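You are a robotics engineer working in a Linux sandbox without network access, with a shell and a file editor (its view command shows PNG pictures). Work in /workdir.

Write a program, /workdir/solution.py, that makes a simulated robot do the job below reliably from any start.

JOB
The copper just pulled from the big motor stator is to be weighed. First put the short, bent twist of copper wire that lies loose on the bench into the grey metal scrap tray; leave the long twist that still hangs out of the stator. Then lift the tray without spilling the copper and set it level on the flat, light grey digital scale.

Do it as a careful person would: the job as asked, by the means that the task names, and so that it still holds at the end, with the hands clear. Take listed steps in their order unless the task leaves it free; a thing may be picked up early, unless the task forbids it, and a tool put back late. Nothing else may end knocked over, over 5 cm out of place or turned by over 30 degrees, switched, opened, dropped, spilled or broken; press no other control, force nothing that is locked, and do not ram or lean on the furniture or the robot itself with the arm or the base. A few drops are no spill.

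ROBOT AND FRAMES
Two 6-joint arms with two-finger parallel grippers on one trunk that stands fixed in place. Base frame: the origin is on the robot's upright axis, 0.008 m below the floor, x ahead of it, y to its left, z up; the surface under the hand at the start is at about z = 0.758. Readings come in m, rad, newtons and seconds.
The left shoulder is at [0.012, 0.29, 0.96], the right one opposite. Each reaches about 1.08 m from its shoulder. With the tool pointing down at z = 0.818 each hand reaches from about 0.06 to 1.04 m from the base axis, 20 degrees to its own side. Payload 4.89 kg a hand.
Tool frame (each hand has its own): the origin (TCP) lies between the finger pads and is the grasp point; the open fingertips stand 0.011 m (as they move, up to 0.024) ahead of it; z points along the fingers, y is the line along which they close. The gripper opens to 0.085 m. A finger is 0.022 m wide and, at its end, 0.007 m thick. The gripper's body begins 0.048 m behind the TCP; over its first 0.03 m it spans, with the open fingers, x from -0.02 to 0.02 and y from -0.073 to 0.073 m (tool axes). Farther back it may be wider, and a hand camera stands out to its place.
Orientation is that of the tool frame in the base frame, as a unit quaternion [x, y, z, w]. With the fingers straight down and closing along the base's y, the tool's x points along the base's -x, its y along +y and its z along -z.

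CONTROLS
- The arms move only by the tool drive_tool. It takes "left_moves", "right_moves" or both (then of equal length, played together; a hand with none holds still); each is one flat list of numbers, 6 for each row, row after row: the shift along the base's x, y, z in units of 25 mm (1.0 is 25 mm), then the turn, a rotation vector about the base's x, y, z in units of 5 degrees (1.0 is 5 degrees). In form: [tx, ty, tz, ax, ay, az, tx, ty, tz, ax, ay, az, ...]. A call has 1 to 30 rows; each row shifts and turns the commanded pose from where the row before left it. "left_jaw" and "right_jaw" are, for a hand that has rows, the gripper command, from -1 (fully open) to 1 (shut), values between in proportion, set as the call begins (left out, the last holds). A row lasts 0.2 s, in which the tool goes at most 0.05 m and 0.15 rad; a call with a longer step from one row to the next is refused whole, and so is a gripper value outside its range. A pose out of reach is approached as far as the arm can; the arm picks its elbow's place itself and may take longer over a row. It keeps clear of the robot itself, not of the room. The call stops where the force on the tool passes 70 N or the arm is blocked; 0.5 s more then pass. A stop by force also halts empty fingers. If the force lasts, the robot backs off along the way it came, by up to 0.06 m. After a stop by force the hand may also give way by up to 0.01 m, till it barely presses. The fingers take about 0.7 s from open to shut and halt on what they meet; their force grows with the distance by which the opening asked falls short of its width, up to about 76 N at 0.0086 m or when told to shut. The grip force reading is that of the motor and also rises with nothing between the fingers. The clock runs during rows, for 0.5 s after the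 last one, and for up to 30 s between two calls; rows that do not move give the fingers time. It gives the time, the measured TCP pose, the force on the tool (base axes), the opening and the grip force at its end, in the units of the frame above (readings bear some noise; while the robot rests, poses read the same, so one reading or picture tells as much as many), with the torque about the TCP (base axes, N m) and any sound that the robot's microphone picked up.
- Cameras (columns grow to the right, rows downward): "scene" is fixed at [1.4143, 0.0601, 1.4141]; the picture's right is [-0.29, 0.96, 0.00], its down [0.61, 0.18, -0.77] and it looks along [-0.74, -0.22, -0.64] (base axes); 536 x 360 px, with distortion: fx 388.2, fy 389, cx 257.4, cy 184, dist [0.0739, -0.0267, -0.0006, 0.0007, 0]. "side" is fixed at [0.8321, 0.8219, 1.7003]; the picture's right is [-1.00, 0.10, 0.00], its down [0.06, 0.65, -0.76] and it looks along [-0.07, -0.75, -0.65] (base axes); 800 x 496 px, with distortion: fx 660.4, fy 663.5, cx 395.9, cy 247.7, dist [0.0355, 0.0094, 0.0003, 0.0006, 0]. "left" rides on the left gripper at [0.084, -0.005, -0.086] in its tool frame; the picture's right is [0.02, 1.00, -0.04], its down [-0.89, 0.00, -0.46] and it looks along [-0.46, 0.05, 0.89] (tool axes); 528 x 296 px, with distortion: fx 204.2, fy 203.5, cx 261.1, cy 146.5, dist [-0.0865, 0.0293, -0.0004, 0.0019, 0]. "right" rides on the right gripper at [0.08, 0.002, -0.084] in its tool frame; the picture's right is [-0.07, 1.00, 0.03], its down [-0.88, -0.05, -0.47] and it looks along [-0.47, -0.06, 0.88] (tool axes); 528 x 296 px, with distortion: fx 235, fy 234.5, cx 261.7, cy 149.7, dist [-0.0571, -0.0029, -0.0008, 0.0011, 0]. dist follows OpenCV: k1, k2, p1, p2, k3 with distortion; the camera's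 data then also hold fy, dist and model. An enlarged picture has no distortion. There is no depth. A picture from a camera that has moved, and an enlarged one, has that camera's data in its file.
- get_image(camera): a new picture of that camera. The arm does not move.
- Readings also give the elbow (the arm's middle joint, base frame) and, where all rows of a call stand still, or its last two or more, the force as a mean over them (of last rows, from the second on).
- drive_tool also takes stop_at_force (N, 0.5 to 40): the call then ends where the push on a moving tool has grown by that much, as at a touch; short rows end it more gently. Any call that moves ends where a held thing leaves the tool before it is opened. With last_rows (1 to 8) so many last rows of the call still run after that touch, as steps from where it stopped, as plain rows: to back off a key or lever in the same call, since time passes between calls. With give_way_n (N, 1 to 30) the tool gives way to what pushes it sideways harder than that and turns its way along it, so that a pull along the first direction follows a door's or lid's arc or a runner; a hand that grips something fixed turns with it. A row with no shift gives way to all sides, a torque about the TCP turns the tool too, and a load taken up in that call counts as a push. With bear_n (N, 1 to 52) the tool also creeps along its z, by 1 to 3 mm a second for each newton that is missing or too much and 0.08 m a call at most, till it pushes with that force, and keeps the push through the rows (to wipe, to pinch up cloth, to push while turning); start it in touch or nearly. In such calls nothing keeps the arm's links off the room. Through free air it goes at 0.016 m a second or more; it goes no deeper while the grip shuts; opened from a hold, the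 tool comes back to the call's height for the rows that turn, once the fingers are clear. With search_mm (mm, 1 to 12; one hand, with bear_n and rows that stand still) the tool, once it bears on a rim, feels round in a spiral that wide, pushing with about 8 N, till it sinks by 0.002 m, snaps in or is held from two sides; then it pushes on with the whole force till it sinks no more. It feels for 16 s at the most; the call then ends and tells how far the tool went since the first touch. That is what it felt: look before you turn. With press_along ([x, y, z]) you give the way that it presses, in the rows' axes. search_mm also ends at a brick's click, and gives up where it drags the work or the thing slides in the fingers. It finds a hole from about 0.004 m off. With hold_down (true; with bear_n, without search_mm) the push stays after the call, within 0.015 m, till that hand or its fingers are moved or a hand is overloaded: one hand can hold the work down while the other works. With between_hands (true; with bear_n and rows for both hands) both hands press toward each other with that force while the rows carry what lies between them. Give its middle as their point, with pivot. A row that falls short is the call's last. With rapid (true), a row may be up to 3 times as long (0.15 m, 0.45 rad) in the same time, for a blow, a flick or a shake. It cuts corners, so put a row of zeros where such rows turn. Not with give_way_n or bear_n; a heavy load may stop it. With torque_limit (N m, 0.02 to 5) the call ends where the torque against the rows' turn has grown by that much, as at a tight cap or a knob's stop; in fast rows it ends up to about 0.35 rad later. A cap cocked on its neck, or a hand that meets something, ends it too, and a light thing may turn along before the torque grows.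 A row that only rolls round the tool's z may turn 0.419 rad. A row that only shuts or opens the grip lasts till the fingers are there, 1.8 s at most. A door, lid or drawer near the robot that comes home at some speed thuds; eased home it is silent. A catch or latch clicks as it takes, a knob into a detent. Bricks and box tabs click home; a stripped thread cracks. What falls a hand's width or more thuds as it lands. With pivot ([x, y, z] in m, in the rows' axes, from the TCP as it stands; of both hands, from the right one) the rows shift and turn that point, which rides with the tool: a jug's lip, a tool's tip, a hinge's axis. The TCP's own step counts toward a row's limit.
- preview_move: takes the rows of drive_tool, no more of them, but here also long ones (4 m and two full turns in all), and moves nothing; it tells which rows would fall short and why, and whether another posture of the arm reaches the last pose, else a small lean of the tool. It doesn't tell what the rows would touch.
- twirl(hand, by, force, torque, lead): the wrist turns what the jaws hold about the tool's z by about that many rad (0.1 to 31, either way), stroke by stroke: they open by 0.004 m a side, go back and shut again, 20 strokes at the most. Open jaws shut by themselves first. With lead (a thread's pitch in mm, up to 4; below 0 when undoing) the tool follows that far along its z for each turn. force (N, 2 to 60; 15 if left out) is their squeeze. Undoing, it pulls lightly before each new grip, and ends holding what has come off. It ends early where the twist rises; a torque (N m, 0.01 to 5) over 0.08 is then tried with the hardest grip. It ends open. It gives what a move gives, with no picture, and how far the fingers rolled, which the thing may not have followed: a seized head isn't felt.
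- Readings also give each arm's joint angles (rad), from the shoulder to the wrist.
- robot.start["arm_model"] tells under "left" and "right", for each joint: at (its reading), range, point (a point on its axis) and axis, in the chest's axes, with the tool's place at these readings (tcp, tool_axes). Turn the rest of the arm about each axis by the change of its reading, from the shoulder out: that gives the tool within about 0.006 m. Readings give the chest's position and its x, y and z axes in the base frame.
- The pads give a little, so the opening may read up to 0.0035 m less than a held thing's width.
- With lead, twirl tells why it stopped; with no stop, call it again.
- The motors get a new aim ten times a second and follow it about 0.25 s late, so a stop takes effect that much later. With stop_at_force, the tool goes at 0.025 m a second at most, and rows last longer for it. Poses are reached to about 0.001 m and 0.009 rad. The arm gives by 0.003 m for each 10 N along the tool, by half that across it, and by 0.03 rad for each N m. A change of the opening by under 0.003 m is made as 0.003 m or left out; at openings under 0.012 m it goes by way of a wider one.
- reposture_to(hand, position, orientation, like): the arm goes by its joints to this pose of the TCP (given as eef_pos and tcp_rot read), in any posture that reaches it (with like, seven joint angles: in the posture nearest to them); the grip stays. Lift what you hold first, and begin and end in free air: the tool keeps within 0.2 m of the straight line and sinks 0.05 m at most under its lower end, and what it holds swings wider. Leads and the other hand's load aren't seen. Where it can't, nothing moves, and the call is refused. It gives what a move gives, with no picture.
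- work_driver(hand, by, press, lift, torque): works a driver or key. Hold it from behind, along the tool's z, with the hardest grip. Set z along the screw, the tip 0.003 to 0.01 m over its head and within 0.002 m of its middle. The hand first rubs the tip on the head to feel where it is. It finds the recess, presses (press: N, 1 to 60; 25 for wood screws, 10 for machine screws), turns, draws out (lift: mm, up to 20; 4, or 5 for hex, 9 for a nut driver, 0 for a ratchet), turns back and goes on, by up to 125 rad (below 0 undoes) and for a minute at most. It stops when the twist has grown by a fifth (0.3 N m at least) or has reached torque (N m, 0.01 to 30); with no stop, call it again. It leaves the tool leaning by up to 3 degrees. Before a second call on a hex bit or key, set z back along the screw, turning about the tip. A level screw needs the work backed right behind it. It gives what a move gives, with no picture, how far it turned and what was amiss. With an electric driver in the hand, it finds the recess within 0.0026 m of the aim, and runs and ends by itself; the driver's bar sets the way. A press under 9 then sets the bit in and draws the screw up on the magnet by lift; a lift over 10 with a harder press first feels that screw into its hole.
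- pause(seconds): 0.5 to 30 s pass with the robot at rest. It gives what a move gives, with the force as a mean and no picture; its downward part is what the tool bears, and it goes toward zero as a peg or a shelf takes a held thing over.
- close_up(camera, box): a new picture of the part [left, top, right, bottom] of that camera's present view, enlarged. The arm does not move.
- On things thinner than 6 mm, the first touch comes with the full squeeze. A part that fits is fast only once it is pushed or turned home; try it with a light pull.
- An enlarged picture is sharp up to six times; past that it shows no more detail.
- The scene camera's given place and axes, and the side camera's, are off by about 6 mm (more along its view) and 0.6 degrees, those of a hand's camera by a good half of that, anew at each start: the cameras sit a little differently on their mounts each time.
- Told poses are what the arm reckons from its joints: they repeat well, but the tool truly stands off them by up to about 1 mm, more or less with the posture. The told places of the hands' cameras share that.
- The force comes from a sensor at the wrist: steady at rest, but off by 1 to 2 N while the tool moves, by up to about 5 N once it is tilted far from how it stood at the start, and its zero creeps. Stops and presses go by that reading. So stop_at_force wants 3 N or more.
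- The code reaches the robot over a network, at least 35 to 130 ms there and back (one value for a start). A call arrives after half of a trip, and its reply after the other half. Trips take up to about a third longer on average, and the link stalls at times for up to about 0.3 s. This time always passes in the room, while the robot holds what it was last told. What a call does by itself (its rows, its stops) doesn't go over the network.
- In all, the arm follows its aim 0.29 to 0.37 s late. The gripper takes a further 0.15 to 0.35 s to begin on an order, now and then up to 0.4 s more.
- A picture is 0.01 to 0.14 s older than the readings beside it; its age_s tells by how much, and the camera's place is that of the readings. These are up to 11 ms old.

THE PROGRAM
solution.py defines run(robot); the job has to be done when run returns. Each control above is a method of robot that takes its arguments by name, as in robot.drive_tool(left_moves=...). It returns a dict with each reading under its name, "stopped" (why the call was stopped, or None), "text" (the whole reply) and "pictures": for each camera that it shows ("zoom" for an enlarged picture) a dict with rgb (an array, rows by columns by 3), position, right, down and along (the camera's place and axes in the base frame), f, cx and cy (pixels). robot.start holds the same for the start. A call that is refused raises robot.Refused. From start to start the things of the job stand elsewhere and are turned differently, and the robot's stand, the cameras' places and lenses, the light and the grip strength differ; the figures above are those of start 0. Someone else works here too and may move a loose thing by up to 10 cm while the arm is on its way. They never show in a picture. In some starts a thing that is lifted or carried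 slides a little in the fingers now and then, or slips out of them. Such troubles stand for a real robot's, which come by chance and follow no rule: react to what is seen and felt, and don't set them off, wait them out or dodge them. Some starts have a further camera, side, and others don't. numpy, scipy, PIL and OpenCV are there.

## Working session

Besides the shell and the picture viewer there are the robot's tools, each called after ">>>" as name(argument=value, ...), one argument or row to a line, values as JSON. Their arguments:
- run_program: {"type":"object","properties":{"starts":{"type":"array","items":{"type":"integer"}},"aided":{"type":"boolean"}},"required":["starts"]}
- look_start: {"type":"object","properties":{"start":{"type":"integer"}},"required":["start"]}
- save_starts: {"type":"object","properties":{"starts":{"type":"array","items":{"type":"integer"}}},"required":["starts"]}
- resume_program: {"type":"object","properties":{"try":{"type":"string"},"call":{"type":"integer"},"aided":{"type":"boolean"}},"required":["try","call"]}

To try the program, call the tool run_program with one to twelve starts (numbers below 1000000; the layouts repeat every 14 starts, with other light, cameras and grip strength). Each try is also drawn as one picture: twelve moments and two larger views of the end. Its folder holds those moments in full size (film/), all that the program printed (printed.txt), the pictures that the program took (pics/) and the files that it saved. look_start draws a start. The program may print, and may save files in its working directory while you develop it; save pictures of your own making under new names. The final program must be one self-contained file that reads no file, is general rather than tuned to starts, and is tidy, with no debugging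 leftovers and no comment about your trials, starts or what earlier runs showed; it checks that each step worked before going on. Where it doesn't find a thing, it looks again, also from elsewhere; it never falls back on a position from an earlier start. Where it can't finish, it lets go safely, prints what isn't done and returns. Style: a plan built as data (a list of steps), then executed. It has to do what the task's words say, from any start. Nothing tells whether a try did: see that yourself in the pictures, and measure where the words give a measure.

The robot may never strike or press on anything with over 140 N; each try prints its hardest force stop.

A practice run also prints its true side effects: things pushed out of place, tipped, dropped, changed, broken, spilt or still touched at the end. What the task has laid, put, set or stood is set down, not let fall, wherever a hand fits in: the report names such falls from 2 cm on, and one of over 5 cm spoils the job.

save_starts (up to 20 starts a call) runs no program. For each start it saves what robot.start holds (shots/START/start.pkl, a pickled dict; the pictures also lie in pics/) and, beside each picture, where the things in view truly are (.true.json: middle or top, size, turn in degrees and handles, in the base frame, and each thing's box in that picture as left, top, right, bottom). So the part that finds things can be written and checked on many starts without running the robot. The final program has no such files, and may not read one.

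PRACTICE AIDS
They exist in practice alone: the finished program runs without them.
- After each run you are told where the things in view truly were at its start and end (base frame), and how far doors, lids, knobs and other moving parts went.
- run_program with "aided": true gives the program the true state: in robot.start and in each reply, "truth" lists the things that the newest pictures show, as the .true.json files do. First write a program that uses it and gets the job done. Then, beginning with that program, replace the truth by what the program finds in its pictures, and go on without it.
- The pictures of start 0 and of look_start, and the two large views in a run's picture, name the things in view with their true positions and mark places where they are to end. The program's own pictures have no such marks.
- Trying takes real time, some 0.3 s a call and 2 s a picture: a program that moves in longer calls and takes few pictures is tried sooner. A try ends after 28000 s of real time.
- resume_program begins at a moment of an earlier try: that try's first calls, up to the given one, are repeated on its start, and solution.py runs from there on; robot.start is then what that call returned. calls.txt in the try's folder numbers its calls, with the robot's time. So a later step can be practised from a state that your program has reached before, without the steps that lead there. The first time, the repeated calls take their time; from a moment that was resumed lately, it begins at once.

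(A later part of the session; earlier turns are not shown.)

```bash
cd /workdir && cat dev/p4_job.py dev/p5_dev.py
```

```text
# ---------------------------------------------------------------- the job

ASIDES = np.array([(0, 0, 0), (0.4, 0.3, 0), (-0.4, 0.3, 0), (0, -0.5, 0)])   # for further looks


def require(condition, complaint):
    if not condition:
        raise Setback(complaint)


class Job:
    """What is known so far, and the steps that PLAN names. Each step checks its own outcome."""

    def __init__(self, robot):
        self.robot = robot
        self.arms = {side: Arm(robot, side) for side in ("left", "right")}
        self.lenses = {name: self.view(picture) for name, picture in robot.start["pictures"].items()}
        scene = self.lenses["scene"].camera
        self.middle = scene.backed((scene.p[2] - BENCH_GUESS) / scene.R[2, 2]).p    # of the work
        self.bench = BENCH_GUESS
        self.arm = min(self.arms.values(), key=lambda arm: norm(arm.base - self.middle))
        self.tray = self.scale = self.stator = self.twist = None
        self.copper = self.clutter = None   # points inside the tray, and round the scale
        self.missed = []                    # points of the twist's line where it was tried
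        self.watchers = {}                  # the true poses of the cameras that stand still
        self.tray_moved = False
        self.rest = None                    # while a thing is held: the hand's height at its grip
        self.hold = self.route = None       # the hand in the tray's frame, and the tray's way
        self.empty = self.weight = 0.0      # the load read with an empty hand, and the tray's

    # ------------------------------------------------------------ looking

    def view(self, picture):
        balls = [arm.balls(arm.pose, arm.opening) for arm in self.arms.values()]
        return View(picture, *map(np.concatenate, zip(*balls)))

    def picture(self, name, points=None):
        """A new view from this camera, enlarged on these points if any are given."""
        lens = self.lenses[name]
        size = np.array(lens.tones.shape[1::-1])
        low, span = np.zeros(2), size
        if points is not None:
            if name in self.arms:
                lens.camera = self.arms[name].pose @ self.arms[name].camera
            pixels = np.clip(lens.pixels(points).reshape(-1, 2), 0, size)
            span = size * np.clip(np.max(1.35 * np.ptp(pixels, 0) / size), 0.2, 1)
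            low = np.clip((pixels.min(0) + pixels.max(0) - span) / 2, 0, size - span)
        reply = self.robot.close_up(camera=name, box=np.r_[low, low + span].astype(int).tolist())
        return self.view(reply["pictures"]["zoom"])

    def go(self, arm, goals):
        """Take a hand through free air to the first of these poses that it can get to."""
        way = next(filter(None, (safe_swing(arm, goal, self.stator) for goal in goals)), None)
        require(way is not None, f"the {arm.side} hand has no free way")
        arm.follow(way)

    def look(self, target, distance, towards, lowest):
        """A view of the target from the working hand, which stays at least this high."""
        self.go(self.arm, viewpoints(self.arm, target, distance, towards, lowest, self.stator))
        if self.arm.opening < JAW_OPEN - 0.005:
            self.arm.set_jaws(JAW_OPEN)
        return self.picture(self.arm.side)

    def looks(self, target, distance, towards=UP, lowest=None):
        """Yields a view of the target and then, if more are asked for, views from elsewhere."""
        for aside in ASIDES:
            yield self.look(target, distance * (1 + 0.5 * norm(aside)), unit(towards) + aside,
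                            lowest or self.bench + 0.2)

    def on_bench(self, point):
        return np.r_[point[:2], self.bench]

    def work_with(self, arm):
        """Make this the working arm, and send the other to its lookout."""
        if arm is not self.arm:
            self.go(self.arm, lookouts(self.arm, self.middle))
            self.arm = arm
            self.watchers.pop(arm.side, None)

    def post_watchers(self):
        """Find the true poses of the other cameras, by the tray and the scale as measured."""
        pieces = np.concatenate([self.tray.at(TRAY_EDGES), self.scale.at(SCALE_EDGES)])
        for name in self.lenses.keys() - self.watchers.keys() - {self.arm.side}:
            camera = true_camera(self.picture(name, pieces), pieces)
            if camera is not None:
                self.watchers[name] = camera

    def watch(self, points):
        """Views of these points from the watching cameras."""
        views = [self.picture(name, points) for name in self.watchers]
        for view, camera in zip(views, self.watchers.values()):
            view.camera = camera
        return views

    # ------------------------------------------------------------ finding things

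    def raise_hands(self):
        for arm in self.arms.values():
            arm.drive(straight([arm.aim, arm.aim.shifted((HIGH - arm.aim.p[2]) * UP)], 0.045))
            arm.aim = arm.pose
        for arm in self.arms.values():
            self.go(arm, lookouts(arm, self.middle))

    def survey(self):
        views = [self.picture(name) for name in self.lenses if name != self.arm.side]
        towards = UP + 0.5 * unit(self.arm.base - self.middle)
        for view in self.looks(self.middle, 0.65, towards, HIGH):
            views.append(view)
            tray = find_box(views, TRAY_SIZE, self.middle, 0.6)[0]
            scale = max(find_box(views, SCALE_SIZE, self.middle, 0.6), key=lambda found:
                        found.score - (footprint_distance(tray, TRAY_SIZE, found.pose.p)[0] < 0))
            if min(tray.score, scale.score) > 0.5:
                self.tray, self.scale, self.middle = tray, scale, (tray.pose.p + scale.pose.p) / 2
                return
        raise Setback("the tray and the scale are not both to be seen")

    def locate_stator(self):
        towards = UP + unit(self.arm.base - self.middle)
        for view in self.looks(self.middle + 0.1 * UP, 0.6, towards, HIGH):
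            stator = find_stator([view], self.middle, 0.5, np.radians(np.arange(0, 360, 10)))
            views = [view] + [
                self.look(stator.pose.p + 0.14 * UP, 0.58, 1.2 * UP + heading(stator.pose.yaw + side), HIGH)
                for side in (-0.7, 0.7)]
            for reach, swing in ((0.15, 0.8), (0.03, 0.15)):
                yaws = stator.pose.yaw + np.linspace(-swing, swing, 21)
                stator = find_stator(views, stator.pose.p, reach, yaws)
            if stator.score > 0.35:
                self.stator = stator
                return
        raise Setback("the stator's open end is not to be seen")

    def measure_tray(self):
        """Find the tray from above, and the copper in it."""
        for view in self.looks(self.tray.pose.p, 0.45):
            near = self.on_bench(self.tray.pose.p)
            if self.tray_moved:
                views = [view] + self.watch(self.tray.at(1.3 * TRAY_EDGES))
                found = find_box(views, TRAY_SIZE, near + 0.01 * UP, 0.15)[0]
                found.growth = self.tray.growth
                tray = fit_thing(views, found, TRAY_EDGES, rise=0.008, tilt=0.04, shift=0.005)
            else:
                found = find_box([view], TRAY_SIZE, near, 0.15)[0]
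                tray = fit_thing([view], found, TRAY_RIM, rise=0.002, growth=0.01)
            if edge_score([view], tray.at(TRAY_RIM)) > 0.55:
                self.tray, self.copper = tray, copper_in([view], tray)
                return
        raise Setback("the tray is not to be seen")

    def measure_scale(self):
        """Find the scale from above, and what lies round it. The tray may cover some of it."""
        for view in self.looks(self.scale.pose.p, 0.42):
            views = [view.behind(self.tray.at(TRAY_EDGES))]
            near = self.on_bench(self.scale.pose.p)
            options = [fit_thing(views, found, SCALE_EDGES, rise=0.001, growth=0.005)
                       for found in find_box(views, SCALE_SIZE, near, 0.15) if found.score > 0.5]
            options = [facing_right(views, option) for option in options if option.score > 0.7]
            options = [option for option in options if button_darkness(views, option) > 0.1]
            if options:
                self.scale, self.clutter = options[0], find_clutter(views, options[0])
                return
            covered = footprint_distance(self.tray, TRAY_SIZE, self.scale.pose.p)[0] < 0.06
            if covered and self.clutter is not None:
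                return
        raise Setback("the scale is not to be seen")

    def twist_is_in(self):
        return len(self.copper) > 180

    def locate_twist(self):
        if self.twist_is_in():
            return
        front = self.stator.pose.R[:, 0]
        near = self.twist.pose.p if self.twist else (self.stator.pose.p + self.middle) / 2
        for view in self.looks(self.on_bench(near), 0.4, UP + 0.45 * front):
            twist = find_twist([view], self.on_bench(near), 0.35)
            if twist.score > 0.55:
                self.twist = twist
                return
        raise Setback("the loose twist is not to be seen")

    # ------------------------------------------------------------ the twist

    def hover_over_twist(self):
        """Bring a hand over the twist till a close look confirms its place; returns the grip."""
        for _ in range(4):
            grips = [grip for arm in self.arms.values()
                     for grip in twist_grips(arm, self.twist, self.tray, self.stator, self.missed)]
            require(grips, "no hand can get at the twist")
            _, arm, point, grip = min(grips, key=lambda grip: grip[0] + (grip[1] is not self.arm))
            self.work_with(arm)
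            self.go(arm, [grip.backed(HOVER)])
            arm.set_jaws(TWIST_OPENING)
            twist = find_twist([self.picture(arm.side)], self.twist.pose.p, 0.1)
            require(twist.score > 0.5, "the twist is no longer under the hand")
            change = twist.pose @ self.twist.pose.inverse()
            moved = norm(twist.at(TWIST_LINE) - self.twist.at(TWIST_LINE)).max()
            self.twist = twist
            if moved < 0.012:
                self.missed.append(point)
                return change @ grip
        raise Setback("the twist does not stay where it was seen")

    def check_twist_held(self):
        require(0.011 < self.arm.opening < 0.028 and self.arm.read("grasp_force") > 4,
                "the twist is not between the fingers")

    def grip_twist(self):
        grip, arm = self.hover_over_twist(), self.arm
        arm.settle(grip.backed(0.04))
        require(arm.feel(grip.backed(-0.016), 4), "the fingers did not meet the bench")
        early = arm.pose.p[2] - grip.p[2]
        require(early < 0.014, "the fingers met something above the bench")
        self.bench = min(self.bench + early, self.tray.pose.p[2] + 0.012)
        arm.move(arm.pose.shifted(0.0025 * UP))
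        self.rest = arm.aim.p[2]
        arm.set_jaws(0.0135)
        if arm.read("grasp_force") < 22:
            arm.set_jaws(0)
        self.check_twist_held()

    def carry_twist(self):
        arm = self.arm
        held = arm.pose.to_local(self.twist.at(TWIST_LINE))
        arm.move(*twist_lift(arm, held, self.bench + 0.175, self.tray, self.stator), step=0.012)
        self.check_twist_held()
        for _ in range(3):
            way = twist_berth(arm, held, self.tray, self.stator)
            require(way is not None, "the hand has no way to the tray")
            arm.follow(way)
            self.check_twist_held()
            views = [self.picture(name) for name in self.lenses]
            tray = find_box(views, TRAY_SIZE, self.on_bench(self.tray.pose.p), 0.15)[0]
            if tray.score < 0.45 or norm(tray.pose.p - self.tray.pose.p) < 0.03:
                return
            self.tray = tray
        raise Setback("the tray does not stay where it was seen")

    def lay_twist(self):
        self.arm.move(self.arm.aim.shifted(-0.05 * UP), step=0.015)
        self.check_twist_held()
        self.let_go()
        self.measure_tray()
        require(self.twist_is_in(), "the twist is not in the tray")

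    def let_go(self):
        """Set down what is held, open the fingers and raise the hand over the things."""
        arm = self.arm
        arm.load()
        arm.aim = arm.pose
        if self.rest is not None and arm.opening > 0.0015:
            arm.feel(arm.aim.shifted(min(self.rest - 0.005 - arm.aim.p[2], 0) * UP), 4, 0.004)
        self.rest = None
        if arm.aim.p[2] < self.bench + 0.13:
            if arm.read("grasp_force") > 2:
                arm.set_jaws(arm.opening + 0.02)
            away = heading(self.stator.pose.yaw)
            ways = [straight([arm.aim, arm.aim.shifted(0.05 * UP + lean * away),
                              arm.aim.shifted((self.bench + 0.16 - arm.aim.p[2]) * UP + out * away)], 0.012)
                    for lean, out in ((0, 0), (0, 0.04), (0.015, 0.07))]
            arm.drive(max(ways, key=lambda way: np.minimum(
                stator_gap(arm, way, arm.opening, self.stator), 0.03).sum() / len(way.p)))

    # ------------------------------------------------------------ the tray

    def grip_tray(self):
        require(self.twist_is_in(), "the twist is not in the tray")
        berths = tray_berths(self.tray, self.scale, self.stator, self.clutter)
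        carries = itertools.chain.from_iterable(
            tray_carries(self.arms.values(), self.tray, self.copper, berths, self.bench + CARRY,
                         self.stator, bank) for bank in (MOST_BANK, 0.1))
        arm, self.hold, self.route = next(carries, (None,) * 3)
        require(arm, "no hand can carry the tray to the scale")
        self.work_with(arm)
        self.post_watchers()
        grip = self.tray.pose @ self.hold
        self.go(arm, [grip.backed(WALL_HOVER)])
        arm.set_jaws(WALL_OPENING)
        self.see_tray(self.tray)
        arm.settle(grip.backed(0.065))
        require(not arm.feel(grip.backed(0.035), 6, 0.005), "the fingers met the tray's rim")
        arm.set_jaws(0.02)
        require(arm.feel(grip.backed(-0.012), 4, 0.0015), "the finger did not meet the tray's floor")
        early = arm.pose.p[2] - grip.p[2]
        require(early < 0.024, "the fingers do not get down the tray's wall")
        if early < 0.008:
            self.tray.pose = self.tray.pose.shifted(early * UP)
        arm.move(arm.pose.shifted(0.001 * UP))
        self.empty, self.rest = arm.load(), arm.aim.p[2] + self.bench - self.tray.pose.p[2]
        self.tray_moved = True
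        arm.set_jaws(0)
        arm.load()
        require(0.0015 < arm.opening < 0.008, "the tray's wall is not between the fingers")
        self.hold = self.tray.pose.inverse() @ arm.aim

    def see_tray(self, expected):
        """The tray as the watching cameras see it, which has to be near where it is expected."""
        views = self.watch(np.concatenate([expected.at(TRAY_EDGES), self.scale.at(SCALE_EDGES)]))
        if not views:
            return expected
        tray = fit_thing(views, expected, TRAY_EDGES, rise=0.007, tilt=0.03, shift=0.002,
                         about=self.arm.pose.p)
        require(tray.score > 0.36, "the tray is not where it should be")
        views = [view.behind(tray.at(TRAY_EDGES)) for view in views]
        if edge_score(views, self.scale.at(SCALE_EDGES)) < 0.4:
            scale = find_box(views, SCALE_SIZE, self.scale.pose.p, 0.12)[0]
            require(scale.score < 0.6 or norm(scale.pose.p - self.scale.pose.p) < 0.015,
                    "the scale has moved")
        return tray

    def follow_tray(self):
        """See how the tray sits in the hand now, so that the next move holds it level."""
        self.tray.pose = self.arm.aim @ self.hold.inverse()
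        self.tray = self.see_tray(self.tray)
        self.hold = self.tray.pose.inverse() @ self.arm.aim

    def lift_tray(self):
        """Lean the hand outward till the jaws no longer give way to the tray, then raise it."""
        arm, grip, shut = self.arm, self.hold, self.arm.opening
        low = self.tray.pose.shifted(0.006 * UP)
        arm.move(low @ grip, step=0.003)
        for bank in np.radians(np.arange(5, 51, 5)):
            before = arm.opening
            arm.move(*[low @ banked(grip, bank - less) for less in (0.044, 0)])
            if arm.opening - before < 0.0012:
                break
        self.hold = banked(grip, min(bank, 0.03 + 1.04 * (arm.opening - shut) / PRY))
        arm.move(low.shifted(0.01 * UP) @ self.hold, step=0.004)
        self.follow_tray()
        arm.move(self.route[0] @ self.hold, step=0.005)
        self.follow_tray()
        self.weight = arm.load() - self.empty
        require(self.weight > 5 and self.tray.at(TRAY_EDGES)[..., 2].min() > self.bench + 0.012,
                "the tray did not come off the bench")

    def carry_tray(self):
        arm = self.arm
        for first in range(0, len(self.route.p) - 1, 3):
            before = arm.opening
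            arm.move(*(self.route[first:first + 4] @ self.hold), step=0.01, stop_at_force=6)
            require(arm.load() - self.empty > 0.75 * self.weight and abs(arm.opening - before) < 0.005,
                    "the tray has slipped in the fingers")
            self.follow_tray()

    def set_tray_down(self):
        arm = self.arm
        arm.move(self.route[-1] @ self.hold, step=0.005)
        on_pan = arm.aim.shifted((SCALE_SIZE[2] - CARRY) * UP)
        require(arm.feel(on_pan.shifted(-0.014 * UP), 0.6 * self.weight, 0.0015),
                "the tray did not meet the scale")
        self.rest = None
        self.tray.pose = self.route[-1]
        self.let_go()

    def check_tray_on_scale(self):
        self.measure_tray()
        place = self.scale.pose.to_local(self.tray.pose.p)[0] - PAN_MIDDLE
        button = footprint_distance(self.tray, TRAY_SIZE, self.scale.at(BUTTON_MIDDLE))[0]
        require(self.twist_is_in(), "the twist is not in the tray")
        require(norm(place[:2]) < PAN_REACH and abs(place[2]) < 0.008, "the tray is not on the pan")
        require(self.tray.pose.tilt < np.radians(2.5), "the tray is not level")
        require(button > BUTTON_RADIUS, "the tray lies on the tare button")

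    def withdraw(self):
        self.go(self.arm, lookouts(self.arm, self.middle))


@dataclass
class Step:
    name: str
    action: Callable
    again_from: str = ""                # the step to go back to after a setback, if not this one
    needless: Callable = None           # tells whether the step can be left out
    tries: int = 4


PLAN = [
    Step("raise the hands", Job.raise_hands),
    Step("survey the bench", Job.survey, tries=2),
    Step("find the stator", Job.locate_stator, tries=2),
    Step("find the tray", Job.measure_tray, "survey the bench"),
    Step("find the loose twist", Job.locate_twist, "find the tray", Job.twist_is_in, tries=2),
    Step("grip the twist", Job.grip_twist, "find the tray", Job.twist_is_in, tries=7),
    Step("bring it over the tray", Job.carry_twist, "find the tray", Job.twist_is_in, tries=7),
    Step("lay it in the tray", Job.lay_twist, "find the tray", Job.twist_is_in),
    Step("find the scale", Job.measure_scale, "survey the bench", tries=2),
    Step("grip the tray's wall", Job.grip_tray, "find the tray", tries=6),
    Step("lift the tray level", Job.lift_tray, "find the tray", tries=8),
    Step("carry it over the scale", Job.carry_tray, "find the tray", tries=8),
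    Step("set it down", Job.set_tray_down, "find the tray"),
    Step("see it level on the scale", Job.check_tray_on_scale, "find the tray", tries=3),
    Step("take the hand away", Job.withdraw, tries=2),
]


def run(robot):
    job = Job(robot)
    names = [step.name for step in PLAN]
    setbacks = collections.Counter()
    number = 0
    while number < len(PLAN):
        step = PLAN[number]
        try:
            if not (step.needless and step.needless(job)):
                step.action(job)
            number += 1
        except (Setback, robot.Refused) as trouble:
            print(f"{step.name}: {trouble}")
            with contextlib.suppress(robot.Refused):
                job.let_go()
            setbacks[step.name] += 1
            if setbacks[step.name] >= step.tries:
                print("Not done:", "; ".join(names[number:]))
                return
            number = names.index(step.again_from or step.name)
    print("Done: the twist is in the tray, and the tray is level on the scale.")


# ------------------------------------------------ development logging only
import pickle,traceback
np.set_printoptions(precision=4,suppress=True,linewidth=200)
DATA=[];TRUTH={};STATE={'step':''}
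def log(*a):
    with open('log.txt','a') as f: print(*a,file=f)
def _note(rep):
    for x in rep.get('truth',[]): TRUTH[x['name']+('#top' if 'top' in x else '')]=x
def _brief(r):
    if isinstance(r,Thing): return '%s y%.1f t%.1f g%.3f s%.2f'%(r.pose.p,np.degrees(r.pose.yaw),np.degrees(r.pose.tilt),r.growth[1],r.score)
    if isinstance(r,list): return ' ; '.join(_brief(x) for x in r[:2])
    if isinstance(r,Pose): return str(r.p)
    if isinstance(r,np.ndarray): return 'n=%d'%len(r)
    return str(r)
def _wrap(name):
    f=globals()[name]
    def g(*a,**k):
        r=f(*a,**k); extra=''
        if name=='fit_thing' and len(a[2])!=len(SCALE_EDGES) and 'copper scrap tray' in TRUTH:
            t=TRUTH['copper scrap tray']; extra=' ERR %s truetilt %s low %s'%(((r.at(np.array([0,0,.0275]))[0]-t['centre'])*1000).round(),t['tilt'],t['foot_top_z'][0])
        log('     ',name,_brief(r),extra); return r
    globals()[name]=g
for _n in 'find_box fit_thing find_twist find_stator true_camera edge_score copper_in find_clutter'.split(): _wrap(_n)
class Spy:
    def __init__(s,r): s.r=r; s.start=r.start; s.Refused=r.Refused; _note(r.start); s.n=0; s.hand={}; s.see(r.start)
    def see(s,rep):
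        s.t=rep['time']; s.hand={h:(np.array(rep[h+'_eef_pos']),Rotation.from_quat(rep[h+'_tcp_rot']).as_matrix(),rep[h+'_gripper_width']) for h in('left','right')}
    def close_up(s,**k):
        s.n+=1; r=s.r.close_up(**k); _note(r); DATA.append(dict(tag=STATE['step'],n=s.n,cam=k['camera'],pic=r['pictures']['zoom'],T=dict(TRUTH),hand=s.hand)); return r
    def preview_move(s,**k):
        s.n+=1; r=s.r.preview_move(**k)
        if 'fall short' in r['text']: log('   ',s.n,'PREVIEW',r['text'][:200])
        return r
    def pause(s,**k):
        s.n+=1; r=s.r.pause(**k); s.see(r); log('   ',s.n,'pause',r[s.h+'_wrist_force'],r[s.h+'_moment'],r[s.h+'_gripper_width'],r[s.h+'_grasp_force']); return r
    def drive_tool(s,**k):
        s.n+=1; r=s.r.drive_tool(**k); s.see(r); s.h=h='left' if 'left_moves' in k else 'right'
        log('   ',s.n,'t%.0f'%s.t,h,len(k[h+'_moves'])//6,{a:round(b,2) for a,b in k.items() if 'moves' not in a},r[h+'_eef_pos'],'lean%.0f'%np.degrees(np.arccos(-s.hand[h][1][2,2].clip(-1,1))),'w',r[h+'_gripper_width'],r[h+'_grasp_force'],r[h+'_wrist_force'],(r['stopped'] or '')[:90]); return r
def _step(st):
    f=st.action
    def g(job):
        STATE['step']=st.name; STATE['job']=job; log('STEP',st.name)
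        try: f(job)
        except Setback as e: log('SETBACK',st.name,e); raise
    st.action=g
for _s in PLAN:_step(_s)
_run=run
def run(robot):
    try: _run(Spy(robot))
    finally:
        j=STATE.get('job'); log('END bench',j.bench,'stator',_brief(j.stator),'scale',_brief(j.scale)); pickle.dump(DATA,open('data.pkl','wb'))
```

```bash
cd /workdir && ls runs/016_start0 && cat runs/016_start0/log.txt | cut -c1-200
```

```text
calls.txt
data.pkl
film
film.png
log.txt
pics
printed.txt
solution.py
STEP raise the hands
    1 t2 left 4 {} [0.5521, 0.0965, 1.2297] lean0 w 0.0852 0.0 [-0.5, 0.2, -0.1] 
    2 t3 right 4 {} [0.656, -0.4252, 1.2305] lean0 w 0.0852 0.1 [0.3, 0.6, -1.0] 
    4 t6 left 14 {} [0.4205, 0.3573, 1.2299] lean33 w 0.0852 0.1 [0.9, -0.7, 0.4] 
    6 t9 right 10 {} [0.4204, -0.3576, 1.2287] lean12 w 0.0852 0.1 [0.6, -0.8, -1.6] 
STEP survey the bench
    11 t12 right 8 {} [0.4902, -0.2166, 1.2725] lean5 w 0.0852 0.1 [0.3, 0.2, -1.1] 
      find_box [ 0.9611 -0.0968  0.75  ] y44.0 t0.0 g1.000 s0.67 ; [ 0.0411 -0.2168  0.75  ] y0.0 t0.0 g1.000 s0.27 
      find_box [ 0.5731 -0.3888  0.75  ] y44.0 t0.0 g1.000 s0.79 ; [ 1.0011 -0.0368  0.75  ] y132.0 t0.0 g1.000 s0.43 
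STEP find the stator
    14 t18 right 6 {} [0.5627, -0.3383, 1.2929] lean16 w 0.0852 0.1 [-0.1, 0.1, -0.6] 
      find_stator [ 0.8921 -0.472   0.75  ] y180.0 t0.0 g1.000 s1.37 
    17 t21 right 9 {} [0.6865, -0.2375, 1.2517] lean41 w 0.0852 0.1 [-1.0, -0.5, -0.5] 
    20 t25 right 17 {} [0.6753, -0.717, 1.2375] lean48 w 0.0852 0.1 [1.0, -1.0, -2.0] 
      find_stator [ 0.8921 -0.4782  0.75  ] y180.0 t0.0 g1.000 s0.72 
      find_stator [ 0.8859 -0.462   0.75  ] y174.0 t0.0 g1.000 s0.54 
STEP find the tray
    23 t32 right 30 {} [0.8277, -0.201, 1.12] lean22 w 0.0852 0.0 [-0.9, 0.1, -1.3] 
    24 t34 right 5 {} [0.8698, -0.0788, 1.0863] lean24 w 0.0852 0.2 [-0.9, -0.6, -0.7] 
      find_box [ 0.9651 -0.0848  0.75  ] y44.0 t0.0 g1.000 s0.70 ; [ 0.8811 -0.0768  0.75  ] y136.0 t0.0 g1.000 s0.25 
      fit_thing [ 0.9622 -0.0869  0.7525] y42.9 t0.0 g1.027 s0.91  ERR [ 7. -1. -4.] truetilt 0 low 0.758
      edge_score 0.9131026469564758 
      copper_in n=0 
STEP find the loose twist
    27 t40 right 20 {} [0.7607, -0.3533, 1.0416] lean3 w 0.0852 0.1 [0.9, 0.5, -1.0] 
      find_twist [ 0.8685 -0.3554  0.75  ] y-3.0 t0.0 g1.000 s0.93 
STEP grip the twist
    30 t43 right 7 {} [0.8261, -0.3267, 0.8404] lean16 w 0.0852 0.0 [0.0, 0.5, -0.8] 
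    31 t45 right 3 {'right_jaw': 0.01} [0.8261, -0.3266, 0.8403] lean16 w 0.0424 0.1 [-0.4, 0.2, -0.9] 
      find_twist [ 0.8695 -0.3564  0.75  ] y-1.5 t0.0 g1.000 s0.90 
    33 t46 right 2 {} [0.8348, -0.3308, 0.8128] lean16 w 0.0424 0.0 [-0.1, -0.1, -0.9] 
    34 t50 right 28 {'stop_at_force': 4} [0.843, -0.332, 0.7823] lean16 w 0.0424 0.2 [0.3, 0.9, 0.1] stopped in row 18 (right hand): the force on the tool changed by as much as was asked; the
    35 t51 right 1 {} [0.8429, -0.3319, 0.7846] lean16 w 0.0424 0.1 [0.2, 0.0, -0.6] 
    36 t53 right 3 {'right_jaw': 0.68} [0.8429, -0.3319, 0.7849] lean16 w 0.018 37.0 [0.0, -0.3, -1.3] 
STEP bring it over the tray
    37 t58 right 21 {} [0.7436, -0.3216, 0.9324] lean16 w 0.018 37.5 [0.0, 0.0, -2.7] 
    38 t62 right 14 {} [0.9197, -0.0539, 0.9326] lean16 w 0.018 37.2 [0.3, -1.3, -1.7] 
      find_box [ 0.9582 -0.0949  0.7582] y44.0 t0.0 g1.000 s0.61 ; [ 0.9662 -0.0309  0.7582] y132.0 t0.0 g1.000 s0.30 
STEP lay it in the tray
    43 t64 right 4 {} [0.9198, -0.0541, 0.8823] lean16 w 0.018 37.0 [0.0, 0.0, -1.4] 
    44 pause [0.1, 0.5, -1.7] [-0.04, -0.04, -0.02] 0.018 37.1
    45 t71 right 26 {'stop_at_force': 4} [0.9208, -0.0544, 0.7876] lean16 w 0.018 36.6 [-0.3, 0.1, -0.6] stopped in row 26 (right hand): the force on the tool changed by as much as was asked; the
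    46 t73 right 3 {'right_jaw': 0.11} [0.9207, -0.0544, 0.7877] lean16 w 0.038 0.0 [-0.3, 0.4, -1.4] 
    47 t76 right 12 {} [0.9199, -0.0544, 0.9178] lean16 w 0.038 0.1 [-0.8, -0.7, -1.8] 
    49 t80 right 16 {} [0.8927, -0.1106, 1.0936] lean19 w 0.038 0.1 [0.2, -0.3, -1.2] 
    50 t82 right 3 {'right_jaw': -1.0} [0.8927, -0.1105, 1.0938] lean19 w 0.0852 0.0 [0.3, -0.3, -1.3] 
      find_box [ 0.9502 -0.0829  0.7582] y44.0 t0.0 g1.000 s0.81 ; [ 1.0302 -0.0989  0.7582] y132.0 t0.0 g1.000 s0.26 
      fit_thing [ 0.951  -0.0826  0.7589] y43.0 t0.0 g1.007 s0.92  ERR [-4.  3.  2.] truetilt 0 low 0.758
      edge_score 0.9153730384505482 
      copper_in n=423 
STEP find the scale
    53 t88 right 24 {} [0.5396, -0.4371, 1.0651] lean21 w 0.0852 0.1 [1.1, -0.3, -1.5] 
      find_box [ 0.5691 -0.3728  0.7582] y44.0 t0.0 g1.000 s0.95 ; [ 0.2931 -0.2568  0.7582] y0.0 t0.0 g1.000 s0.17 
      fit_thing [ 0.5694 -0.3719  0.7582] y44.5 t0.0 g1.000 s0.91 
      find_clutter n=320 
STEP grip the tray's wall
    56 t94 right 19 {} [0.4195, -0.3572, 1.2325] lean17 w 0.0852 0.1 [0.5, -0.1, -1.9] 
      true_camera [ 0.3236 -0.3588  1.2926] 
      true_camera [0.8188 0.8275 1.7043] 
      true_camera [1.42   0.0549 1.4223] 
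    61 t101 left 27 {} [0.857, 0.0026, 0.8659] lean6 w 0.0852 0.0 [-0.4, 0.3, 0.6] 
    62 t104 left 3 {'left_jaw': 0.15} [0.8571, 0.0028, 0.8657] lean6 w 0.0368 0.2 [-0.3, 0.4, 0.4] 
      fit_thing [ 0.951  -0.0827  0.7592] y43.1 t0.2 g1.007 s0.83  ERR [-4.  3.  2.] truetilt 0 low 0.758
      edge_score 0.8744957953180317 
    66 t105 left 1 {} [0.859, 0.0033, 0.851] lean6 w 0.0368 0.0 [-0.1, -0.5, 0.5] 
    67 t107 left 6 {'stop_at_force': 6} [0.8611, 0.0061, 0.8216] lean6 w 0.0368 0.0 [-0.6, 0.1, 0.8] 
    68 t109 left 3 {'left_jaw': 0.53} [0.8611, 0.006, 0.8216] lean6 w 0.0196 0.1 [-0.7, 0.3, 0.6] 
    69 t115 left 30 {'stop_at_force': 4} [0.8638, 0.0076, 0.7864] lean6 w 0.0196 0.0 [-0.4, 0.2, 1.3] stopped in row 27 (left hand): the force on the tool changed by as much as was asked; the 
    70 t116 left 1 {} [0.8632, 0.0084, 0.7871] lean6 w 0.0196 0.1 [-0.2, -0.4, 0.4] 
    71 pause [-0.4, -0.3, 0.7] [0.03, -0.06, -0.01] 0.0196 0.1
    72 t118 left 3 {'left_jaw': 1.0} [0.8636, 0.0078, 0.7877] lean6 w 0.0028 71.4 [-1.2, 0.5, 0.4] 
    73 pause [-1.1, 0.6, 0.3] [-0.02, -0.13, -0.02] 0.0028 71.0
STEP lift the tray level
    74 t121 left 3 {} [0.8633, 0.0081, 0.7904] lean6 w 0.0028 71.2 [0.4, -0.3, -7.3] 
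    75 t122 left 2 {} [0.8627, 0.0095, 0.7897] lean6 w 0.0032 71.7 [-0.3, -0.5, -11.4] 
    76 t124 left 3 {} [0.8643, 0.0079, 0.8033] lean7 w 0.0032 71.6 [-0.8, -0.1, -10.9] 
      fit_thing [ 0.9476 -0.0791  0.7786] y43.0 t1.1 g1.007 s0.77  ERR [-5.  3.  2.] truetilt 1 low 0.773
      edge_score 0.8820809157041928 
    80 t127 left 5 {} [0.8674, 0.0045, 0.8273] lean6 w 0.0032 71.2 [-0.9, -0.6, -11.9] 
      fit_thing [ 0.9503 -0.0823  0.8005] y43.0 t0.2 g1.007 s0.80  ERR [-4.  4.  2.] truetilt 0 low 0.798
      edge_score 0.8777887915390623 
    84 pause [-0.1, -0.5, -11.7] [1.1, 1.0, -0.02] 0.0032 71.6
STEP carry it over the scale
    85 t131 left 6 {'stop_at_force': 6} [0.8393, 0.0087, 0.8274] lean6 w 0.0032 70.9 [0.2, 0.2, -10.7] 
    86 pause [0.0, -0.2, -10.7] [1.29, 0.71, -0.01] 0.0032 71.5
      fit_thing [ 0.8959 -0.0982  0.7995] y27.5 t0.4 g1.007 s0.77  ERR [-4.  3.  2.] truetilt 0 low 0.797
      edge_score 0.8778227469967277 
    90 t136 left 4 {'stop_at_force': 6} [0.8142, 0.0081, 0.8286] lean6 w 0.0032 71.3 [-0.2, -0.8, -11.1] 
    91 pause [-0.2, -0.4, -11.2] [1.48, 0.28, -0.01] 0.0032 71.6
      fit_thing [ 0.8367 -0.1101  0.8006] y11.2 t0.3 g1.007 s0.77  ERR [-4.  5.  2.] truetilt 0 low 0.798
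      edge_score 0.8667572539643623 
    95 t141 left 7 {'stop_at_force': 6} [0.7643, -0.0241, 0.828] lean6 w 0.0032 70.9 [1.0, 0.5, -11.3] 
    96 pause [0.9, 0.6, -11.1] [1.32, 0.51, -0.01] 0.0032 71.5
      fit_thing [ 0.7913 -0.1417  0.8002] y13.4 t0.3 g1.007 s0.78  ERR [-5.  4.  2.] truetilt 0 low 0.797
      edge_score 0.8686402471105222 
    100 t146 left 7 {'stop_at_force': 6} [0.716, -0.056, 0.8283] lean6 w 0.0032 71.9 [0.4, -0.2, -10.9] 
    101 pause [0.5, -0.2, -10.9] [1.4, 0.52, -0.01] 0.0032 71.3
      fit_thing [ 0.7475 -0.171   0.8004] y15.7 t0.7 g1.007 s0.72  ERR [-5.  5.  3.] truetilt 0 low 0.797
      edge_score 0.8559093821046997 
    105 t152 left 7 {'stop_at_force': 6} [0.6657, -0.0886, 0.8271] lean6 w 0.0032 71.2 [0.2, 0.0, -10.9] 
    106 pause [0.1, 0.3, -11.0] [1.31, 0.53, 0.0] 0.0032 71.1
      fit_thing [ 0.7025 -0.2026  0.8015] y18.2 t0.4 g1.007 s0.74  ERR [-5.  5.  2.] truetilt 1 low 0.797
      edge_score 0.8586379844610416 
    110 t157 left 7 {'stop_at_force': 6} [0.6383, -0.1238, 0.8265] lean6 w 0.0032 71.8 [-0.2, 0.3, -11.4] 
    111 pause [-0.5, 0.2, -11.2] [1.38, 0.28, -0.01] 0.0032 71.5
      fit_thing [ 0.6629 -0.2409  0.7992] y12.1 t0.5 g1.007 s0.75  ERR [-5.  5.  3.] truetilt 0 low 0.795
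      edge_score 0.8354356623815997 
    115 t161 left 7 {'stop_at_force': 6} [0.6235, -0.1647, 0.8267] lean7 w 0.0032 72.1 [-0.1, -0.1, -11.0] 
    116 pause [0.1, -0.1, -11.4] [1.46, 0.08, -0.01] 0.0032 71.4
      fit_thing [ 0.6262 -0.2861  0.7997] y1.6 t0.9 g1.007 s0.78  ERR [-4.  4.  1.] truetilt 1 low 0.796
      edge_score 0.6969695920209843 
    120 t166 left 7 {'stop_at_force': 6} [0.6109, -0.2089, 0.8281] lean6 w 0.0032 71.7 [0.1, -0.1, -11.4] 
    121 pause [-0.1, -0.3, -11.0] [1.48, -0.24, 0.0] 0.0032 71.4
      fit_thing [ 0.5876 -0.3291  0.7997] y-10.0 t0.2 g1.007 s0.75  ERR [-3.  3.  0.] truetilt 0 low 0.798
      edge_score 0.4638895981324541 
STEP set it down
    125 t169 left 1 {} [0.6128, -0.2065, 0.8283] lean6 w 0.0032 71.6 [0.0, -0.6, -11.2] 
    126 t174 left 26 {'stop_at_force': np.float64(7.44)} [0.6125, -0.2059, 0.8047] lean6 w 0.0032 71.7 [0.6, -1.0, -9.7] stopped in row 20 (left hand): the force on the tool changed by as much as was 
    127 pause [-0.2, -0.8, -8.3] [1.45, -0.19, 0.0] 0.0032 71.6
    128 t177 left 3 {'left_jaw': 0.45} [0.6124, -0.2069, 0.8038] lean6 w 0.0228 0.2 [0.0, -1.1, 0.9] 
    129 t180 left 12 {} [0.5718, -0.2025, 0.9174] lean6 w 0.0228 0.0 [0.0, 0.4, 0.0] 
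STEP see it level on the scale
    131 t184 left 18 {} [0.5894, -0.2669, 1.1408] lean21 w 0.0228 0.0 [0.2, -1.3, 0.4] 
    132 t187 left 3 {'left_jaw': -1.0} [0.5893, -0.267, 1.1407] lean21 w 0.0852 0.1 [0.4, -0.9, 0.3] 
      find_box [ 0.5889 -0.3355  0.7682] y172.0 t0.0 g1.000 s0.55 ; [0.2409 0.0005 0.7682] y72.0 t0.0 g1.000 s0.06 
      fit_thing [ 0.5891 -0.3297  0.776 ] y169.8 t0.3 g1.007 s0.66  ERR [-4.  3.  1.] truetilt 0 low 0.776
      edge_score 0.5017234533713902 
    138 t190 left 7 {} [0.6659, -0.1327, 1.2072] lean39 w 0.0852 0.0 [0.4, -1.6, 0.0] 
      find_box [ 0.5889 -0.3355  0.7682] y168.0 t0.0 g1.000 s0.55 ; [ 0.6449 -0.2995  0.7682] y80.0 t0.0 g1.000 s0.19 
      fit_thing [ 0.5889 -0.329   0.7762] y169.6 t0.3 g1.007 s0.65  ERR [-4.  4.  1.] truetilt 0 low 0.776
      edge_score 0.5017008934297932 
    144 t195 left 12 {} [0.4983, -0.1881, 1.2258] lean23 w 0.0852 0.1 [0.2, -0.2, -0.2] 
      find_box [ 0.5929 -0.3355  0.7682] y172.0 t0.0 g1.000 s0.53 ; [ 0.2009 -0.2075  0.7682] y96.0 t0.0 g1.000 s0.10 
      fit_thing [ 0.5892 -0.3311  0.7765] y169.6 t0.4 g1.007 s0.66  ERR [-4.  2.  1.] truetilt 0 low 0.776
      edge_score 0.5154935927858797 
    150 t198 left 3 {} [0.4665, -0.2377, 1.2315] lean18 w 0.0852 0.0 [0.3, -0.4, 0.7] 
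      find_box [ 0.5929 -0.3395  0.7682] y172.0 t0.0 g1.000 s0.54 ; [ 0.7929 -0.7075  0.7682] y40.0 t0.0 g1.000 s0.07 
      fit_thing [ 0.5892 -0.3313  0.7766] y169.6 t0.4 g1.007 s0.64  ERR [-4.  2.  1.] truetilt 0 low 0.776
      edge_score 0.5642894379039092 
      copper_in n=379 
STEP take the hand away
    156 t207 left 30 {} [0.4304, 0.3436, 1.2294] lean41 w 0.0852 0.0 [1.5, -1.3, 0.5] 
    157 t208 left 1 {} [0.4197, 0.3565, 1.2294] lean42 w 0.0852 0.1 [1.3, -0.9, 0.0] 
END bench 0.7581963914707551 stator [ 0.8859 -0.462   0.75  ] y174.0 t0.0 g1.000 s0.54 scale [ 0.5694 -0.3719  0.7582] y-135.5 t0.0 g1.000 s0.91
```

```bash
cd /workdir && cat runs/016_start6/log.txt | cut -c1-200 | sed -n '/STEP grip the tray/,$p' | head -120
```

```text
STEP grip the tray's wall
      true_camera [ 0.383  -0.4117  1.3275] 
      true_camera [0.926  1.1634 1.9301] 
      true_camera [ 0.9694 -0.1217  1.6595] 
    59 t96 left 22 {} [0.651, 0.6081, 0.8507] lean0 w 0.0846 0.0 [0.2, -0.9, 0.7] 
    60 t98 left 3 {'left_jaw': 0.15} [0.6512, 0.6079, 0.8505] lean0 w 0.0355 0.0 [0.4, -0.6, 0.3] 
      fit_thing [0.7769 0.6092 0.7454] y89.2 t0.3 g1.008 s0.80  ERR [ 4. -3.  1.] truetilt 0 low 0.744
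      edge_score 0.8910581291770924 
    64 t100 left 1 {} [0.6515, 0.6097, 0.8367] lean0 w 0.0355 0.0 [-0.3, -0.7, 0.7] 
    65 t102 left 7 {'stop_at_force': 6} [0.6518, 0.6097, 0.8066] lean0 w 0.0355 0.0 [-0.5, -0.4, 0.5] 
    66 t104 left 3 {'left_jaw': 0.53} [0.6517, 0.6096, 0.8065] lean0 w 0.0195 0.0 [-0.5, -0.2, 1.1] 
    67 t110 left 30 {'stop_at_force': 4} [0.652, 0.6096, 0.7712] lean0 w 0.0195 0.1 [-0.2, -0.9, 1.0] stopped in row 27 (left hand): the force on the tool changed by as much as was asked; the 
    68 t111 left 1 {} [0.6522, 0.6095, 0.7724] lean0 w 0.0195 0.0 [-0.4, -1.1, 0.9] 
    69 pause [-0.1, -0.9, 1.2] [0.15, -0.01, 0.01] 0.0195 0.0
    70 t114 left 3 {'left_jaw': 1.0} [0.6507, 0.6091, 0.7718] lean1 w 0.0027 17.3 [-4.4, -1.7, 0.5] 
    71 pause [-4.4, -1.5, 0.6] [0.07, 0.09, 0.04] 0.0027 16.7
STEP lift the tray level
    72 t116 left 3 {} [0.651, 0.6088, 0.7757] lean1 w 0.0027 17.1 [-2.8, -1.6, -5.9] 
    73 t118 left 2 {} [0.65, 0.6091, 0.7747] lean3 w 0.0047 19.1 [-3.4, -2.5, -8.4] 
    74 t119 left 2 {} [0.6506, 0.6087, 0.7758] lean8 w 0.0086 20.3 [-3.7, -3.2, -8.8] 
    75 t120 left 2 {} [0.6503, 0.6088, 0.7759] lean13 w 0.0133 17.1 [-1.8, -1.6, -9.0] 
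    76 t121 left 2 {} [0.6502, 0.6089, 0.7773] lean18 w 0.0172 16.5 [-4.2, -3.3, -9.3] 
    77 t122 left 2 {} [0.6502, 0.609, 0.7772] lean23 w 0.0207 16.8 [-1.0, -0.6, -9.0] 
    78 t124 left 2 {} [0.6493, 0.6088, 0.7778] lean28 w 0.025 17.2 [-1.4, -1.0, -10.2] 
    79 t125 left 2 {} [0.6497, 0.6095, 0.7788] lean33 w 0.0285 19.5 [-1.4, -0.7, -9.7] 
    80 t126 left 2 {} [0.6481, 0.6088, 0.7787] lean37 w 0.0312 21.1 [-1.6, -0.7, -11.2] 
    81 t127 left 2 {} [0.6468, 0.6088, 0.7799] lean42 w 0.0312 20.6 [-2.0, -0.5, -11.0] 
    82 t128 left 3 {} [0.6466, 0.6097, 0.7918] lean40 w 0.0316 21.3 [-1.7, -0.1, -11.0] 
      fit_thing [0.7786 0.6097 0.7659] y89.6 t1.8 g1.008 s0.77  ERR [ 4. -2.  2.] truetilt 2 low 0.759
      edge_score 0.8905638511049246 
    86 t132 left 5 {} [0.6474, 0.608, 0.8168] lean39 w 0.0316 21.1 [-1.5, -0.5, -11.7] 
      fit_thing [0.7786 0.6081 0.7882] y89.5 t0.5 g1.008 s0.79  ERR [ 3. -2.  2.] truetilt 1 low 0.783
      edge_score 0.8913461481341256 
    90 pause [-1.7, -0.4, -11.9] [0.03, 1.3, 0.02] 0.0316 20.4
STEP carry it over the scale
    91 t137 left 7 {'stop_at_force': 6} [0.6393, 0.5734, 0.8169] lean40 w 0.0312 20.2 [-1.8, -0.8, -8.9] 
    92 pause [-1.7, -0.6, -9.1] [0.18, 0.72, 0.22] 0.0312 20.8
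      fit_thing [0.767  0.5549 0.7613] y81.0 t7.3 g1.008 s0.77  ERR [ 4. -3.  2.] truetilt 7 low 0.744
      edge_score 0.8891189354441126 
    96 t141 left 8 {'stop_at_force': 6} [0.6353, 0.5738, 0.8241] lean47 w 0.0211 20.6 [-2.6, -0.6, -7.0] stopped in row 3 (left hand): the force on the tool changed by as much as was asked; the c
SETBACK carry it over the scale the left hand did not get there (stopped in row 3 (left hand): the force on the tool changed by as much as was asked; the commanded pose now lies on the row's line, as 
    97 pause [-2.4, -0.4, -7.6] [0.24, 0.37, 0.07] 0.0207 20.9
    98 t144 left 15 {'stop_at_force': 4} [0.6353, 0.573, 0.8017] lean46 w 0.0156 21.1 [-1.6, -0.1, -5.6] stopped in row 8 (left hand): the force on the tool changed by as much as was asked; the c
    99 t147 left 3 {'left_jaw': 0.16} [0.6356, 0.5732, 0.8008] lean46 w 0.0351 0.0 [-2.6, -0.5, 1.1] 
    100 t150 left 12 {} [0.5676, 0.5541, 0.9029] lean46 w 0.0351 0.1 [-1.9, 0.1, -0.1] 
STEP find the tray
    102 t153 left 10 {} [0.778, 0.5996, 1.108] lean18 w 0.0351 0.0 [-0.6, -0.2, 1.5] 
    103 t155 left 3 {'left_jaw': -1.0} [0.7781, 0.6004, 1.1073] lean19 w 0.0846 0.0 [0.4, 0.4, 0.0] 
      find_box [0.775  0.5469 0.7543] y80.0 t0.0 g1.000 s0.64 ; [0.759  0.4349 0.7543] y80.0 t0.0 g1.000 s0.24 
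      fit_thing [0.776  0.5517 0.7451] y80.7 t0.2 g1.008 s0.71  ERR [ 3. -3.  1.] truetilt 0 low 0.744
      edge_score 0.8506444208094066 
      copper_in n=396 
STEP find the scale
    109 t162 left 15 {} [0.7664, 0.1612, 1.0588] lean20 w 0.0846 0.0 [0.2, -0.6, 0.8] 
      find_box [0.7214 0.1228 0.7443] y88.0 t0.0 g1.000 s0.98 ; [0.4494 0.0788 0.7443] y12.0 t0.0 g1.000 s0.22 
      fit_thing [0.7215 0.1226 0.7447] y88.7 t0.0 g1.005 s0.89 
      find_clutter n=152 
STEP grip the tray's wall
    112 t169 left 21 {} [0.6523, 0.5717, 0.8516] lean1 w 0.0846 0.1 [0.1, -0.3, 0.5] 
    113 t171 left 3 {'left_jaw': 0.15} [0.6519, 0.5711, 0.8515] lean1 w 0.0363 0.0 [-0.1, -0.3, 0.3] 
      fit_thing [0.776  0.5521 0.7452] y80.6 t0.2 g1.008 s0.77  ERR [ 3. -3.  1.] truetilt 0 low 0.744
      edge_score 0.8919673395192096 
    117 t173 left 1 {} [0.6528, 0.5715, 0.8378] lean0 w 0.0363 0.1 [-0.5, -0.1, 0.2] 
    118 t175 left 6 {'stop_at_force': 6} [0.6529, 0.5719, 0.8074] lean0 w 0.0363 0.2 [-0.1, -0.4, 0.5] 
    119 t177 left 3 {'left_jaw': 0.53} [0.6529, 0.5719, 0.8075] lean0 w 0.0203 0.0 [0.3, -0.7, 0.4] 
    120 t183 left 30 {'stop_at_force': 4} [0.6523, 0.5712, 0.7714] lean0 w 0.0203 0.1 [-0.6, -0.9, 0.9] stopped in row 26 (left hand): the force on the tool changed by as much as was asked; the 
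    121 t184 left 1 {} [0.6524, 0.5712, 0.7723] lean0 w 0.0203 0.1 [-0.7, -1.0, 0.6] 
    122 pause [-0.5, -0.9, 0.9] [0.14, -0.07, 0.01] 0.0203 0.1
    123 t187 left 3 {'left_jaw': 1.0} [0.6521, 0.5713, 0.7721] lean0 w 0.0027 16.3 [-0.9, -0.5, 0.3] 
    124 pause [-0.5, -0.8, 0.6] [0.13, -0.07, 0.09] 0.0027 16.9
STEP lift the tray level
    125 t189 left 3 {} [0.652, 0.5714, 0.7759] lean0 w 0.0027 16.9 [-0.2, -0.5, -5.6] 
    126 t190 left 2 {} [0.6515, 0.571, 0.7752] lean4 w 0.0051 19.4 [-0.2, -0.5, -8.6] 
    127 t191 left 2 {} [0.6518, 0.5713, 0.7756] lean8 w 0.0086 19.7 [-1.6, -0.2, -9.0] 
    128 t193 left 2 {} [0.652, 0.5711, 0.7757] lean13 w 0.0129 18.0 [-0.6, -0.5, -9.3] 
    129 t194 left 2 {} [0.6513, 0.5712, 0.7768] lean18 w 0.0172 16.5 [-1.4, -0.6, -9.0] 
    130 t195 left 2 {} [0.6509, 0.5712, 0.7772] lean23 w 0.0203 17.0 [-1.2, 0.2, -10.2] 
    131 t196 left 2 {} [0.6499, 0.5713, 0.7783] lean28 w 0.025 17.6 [-1.6, -0.9, -10.0] 
    132 t197 left 2 {} [0.6495, 0.5713, 0.7793] lean33 w 0.0285 19.0 [-1.5, -1.1, -9.4] 
    133 t198 left 2 {} [0.6483, 0.5717, 0.7792] lean37 w 0.0308 20.7 [-2.4, -1.3, -11.0] 
    134 t199 left 2 {} [0.6474, 0.5719, 0.7803] lean42 w 0.0312 20.8 [-1.7, -0.1, -11.3] 
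    135 t201 left 3 {} [0.6473, 0.5713, 0.7914] lean40 w 0.0312 20.9 [-2.1, -1.4, -10.9] 
      fit_thing [0.7782 0.551  0.7659] y80.2 t1.8 g1.008 s0.72  ERR [ 3. -3.  1.] truetilt 3 low 0.759
      edge_score 0.8901299275039352 
    139 t205 left 5 {} [0.6467, 0.5721, 0.8166] lean39 w 0.0312 20.5 [-2.3, -1.3, -11.8] 
      fit_thing [0.7773 0.5523 0.7881] y80.7 t1.0 g1.008 s0.75  ERR [ 4. -3.  2.] truetilt 1 low 0.784
      edge_score 0.890816977686703 
    143 pause [-2.4, -1.5, -11.4] [0.39, 1.25, 0.15] 0.0312 20.7
STEP carry it over the scale
    144 t210 left 7 {'stop_at_force': 6} [0.628, 0.5305, 0.8174] lean38 w 0.0312 21.4 [-2.1, -0.1, -11.3] 
    145 pause [-1.9, -0.2, -11.3] [0.32, 1.3, 0.06] 0.0312 20.7
      fit_thing [0.7566 0.506  0.7862] y78.6 t0.4 g1.008 s0.76  ERR [ 4. -3.  2.] truetilt 0 low 0.783
      edge_score 0.8891989928316555 
    149 t215 left 7 {'stop_at_force': 6} [0.6107, 0.4902, 0.8168] lean38 w 0.0312 21.3 [-2.3, -0.8, -10.7] 
    150 pause [-2.1, -0.7, -11.5] [0.44, 1.26, 0.12] 0.0312 20.6
      fit_thing [0.7381 0.4593 0.7864] y76.1 t0.1 g1.008 s0.76  ERR [ 3. -4.  1.] truetilt 0 low 0.784
      edge_score 0.8959233464057548 
    154 t220 left 7 {'stop_at_force': 6} [0.5987, 0.4537, 0.8178] lean38 w 0.0312 20.7 [-1.6, -0.2, -11.6] 
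    155 pause [-1.9, 0.0, -11.4] [0.48, 1.26, 0.05] 0.0312 21.0
      fit_thing [0.7232 0.4127 0.7869] y71.3 t0.1 g1.008 s0.76  ERR [ 2. -3.  2.] truetilt 0 low 0.785
      edge_score 0.8862384814008744 
    159 t224 left 7 {'stop_at_force': 6} [0.5887, 0.4168, 0.8168] lean38 w 0.0312 20.7 [-2.3, -0.1, -11.9] 
    160 pause [-1.9, 0.0, -11.4] [0.58, 1.2, 0.08] 0.0312 20.4
      fit_thing [0.7094 0.3664 0.7856] y66.9 t0.1 g1.008 s0.78  ERR [ 2. -4.  1.] truetilt 0 low 0.784
      edge_score 0.8720865401092791 
    164 t229 left 7 {'stop_at_force': 6} [0.5775, 0.3798, 0.8177] lean38 w 0.0312 20.3 [-2.4, -0.5, -11.5] 
    165 pause [-2.2, -0.8, -11.5] [0.81, 1.12, 0.16] 0.0312 21.5
      fit_thing [0.6933 0.3178 0.7865] y61.6 t0.2 g1.008 s0.77  ERR [ 2. -4.  1.] truetilt 0 low 0.785
      edge_score 0.865087633118827 
    169 t234 left 7 {'stop_at_force': 6} [0.586, 0.3461, 0.817] lean38 w 0.0312 20.4 [-2.7, -0.3, -11.7] 
    170 pause [-2.5, 0.3, -10.9] [0.88, 1.0, 0.12] 0.0312 20.8
      fit_thing [0.6924 0.2693 0.7855] y54.0 t0.3 g1.008 s0.79  ERR [ 2. -5.  1.] truetilt 0 low 0.783
      edge_score 0.8443207203206822 
    174 t239 left 7 {'stop_at_force': 6} [0.606, 0.3122, 0.8183] lean38 w 0.0312 21.2 [-2.2, 0.2, -11.5] 
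    175 pause [-2.1, -0.2, -11.6] [1.1, 0.83, 0.17] 0.0312 20.5
      fit_thing [0.6994 0.219  0.7877] y44.6 t0.2 g1.008 s0.81  ERR [ 1. -5.  1.] truetilt 0 low 0.785
      edge_score 0.8063904501618754 
    179 t244 left 7 {'stop_at_force': 6} [0.6288, 0.2756, 0.8165] lean38 w 0.0312 20.3 [-1.4, 0.1, -11.1] 
    180 pause [-1.7, -0.5, -11.5] [1.32, 0.69, 0.17] 0.0312 20.5
      fit_thing [0.7048 0.1681 0.7856] y34.8 t0.2 g1.008 s0.82  ERR [ 1. -6.  1.] truetilt 0 low 0.784
```

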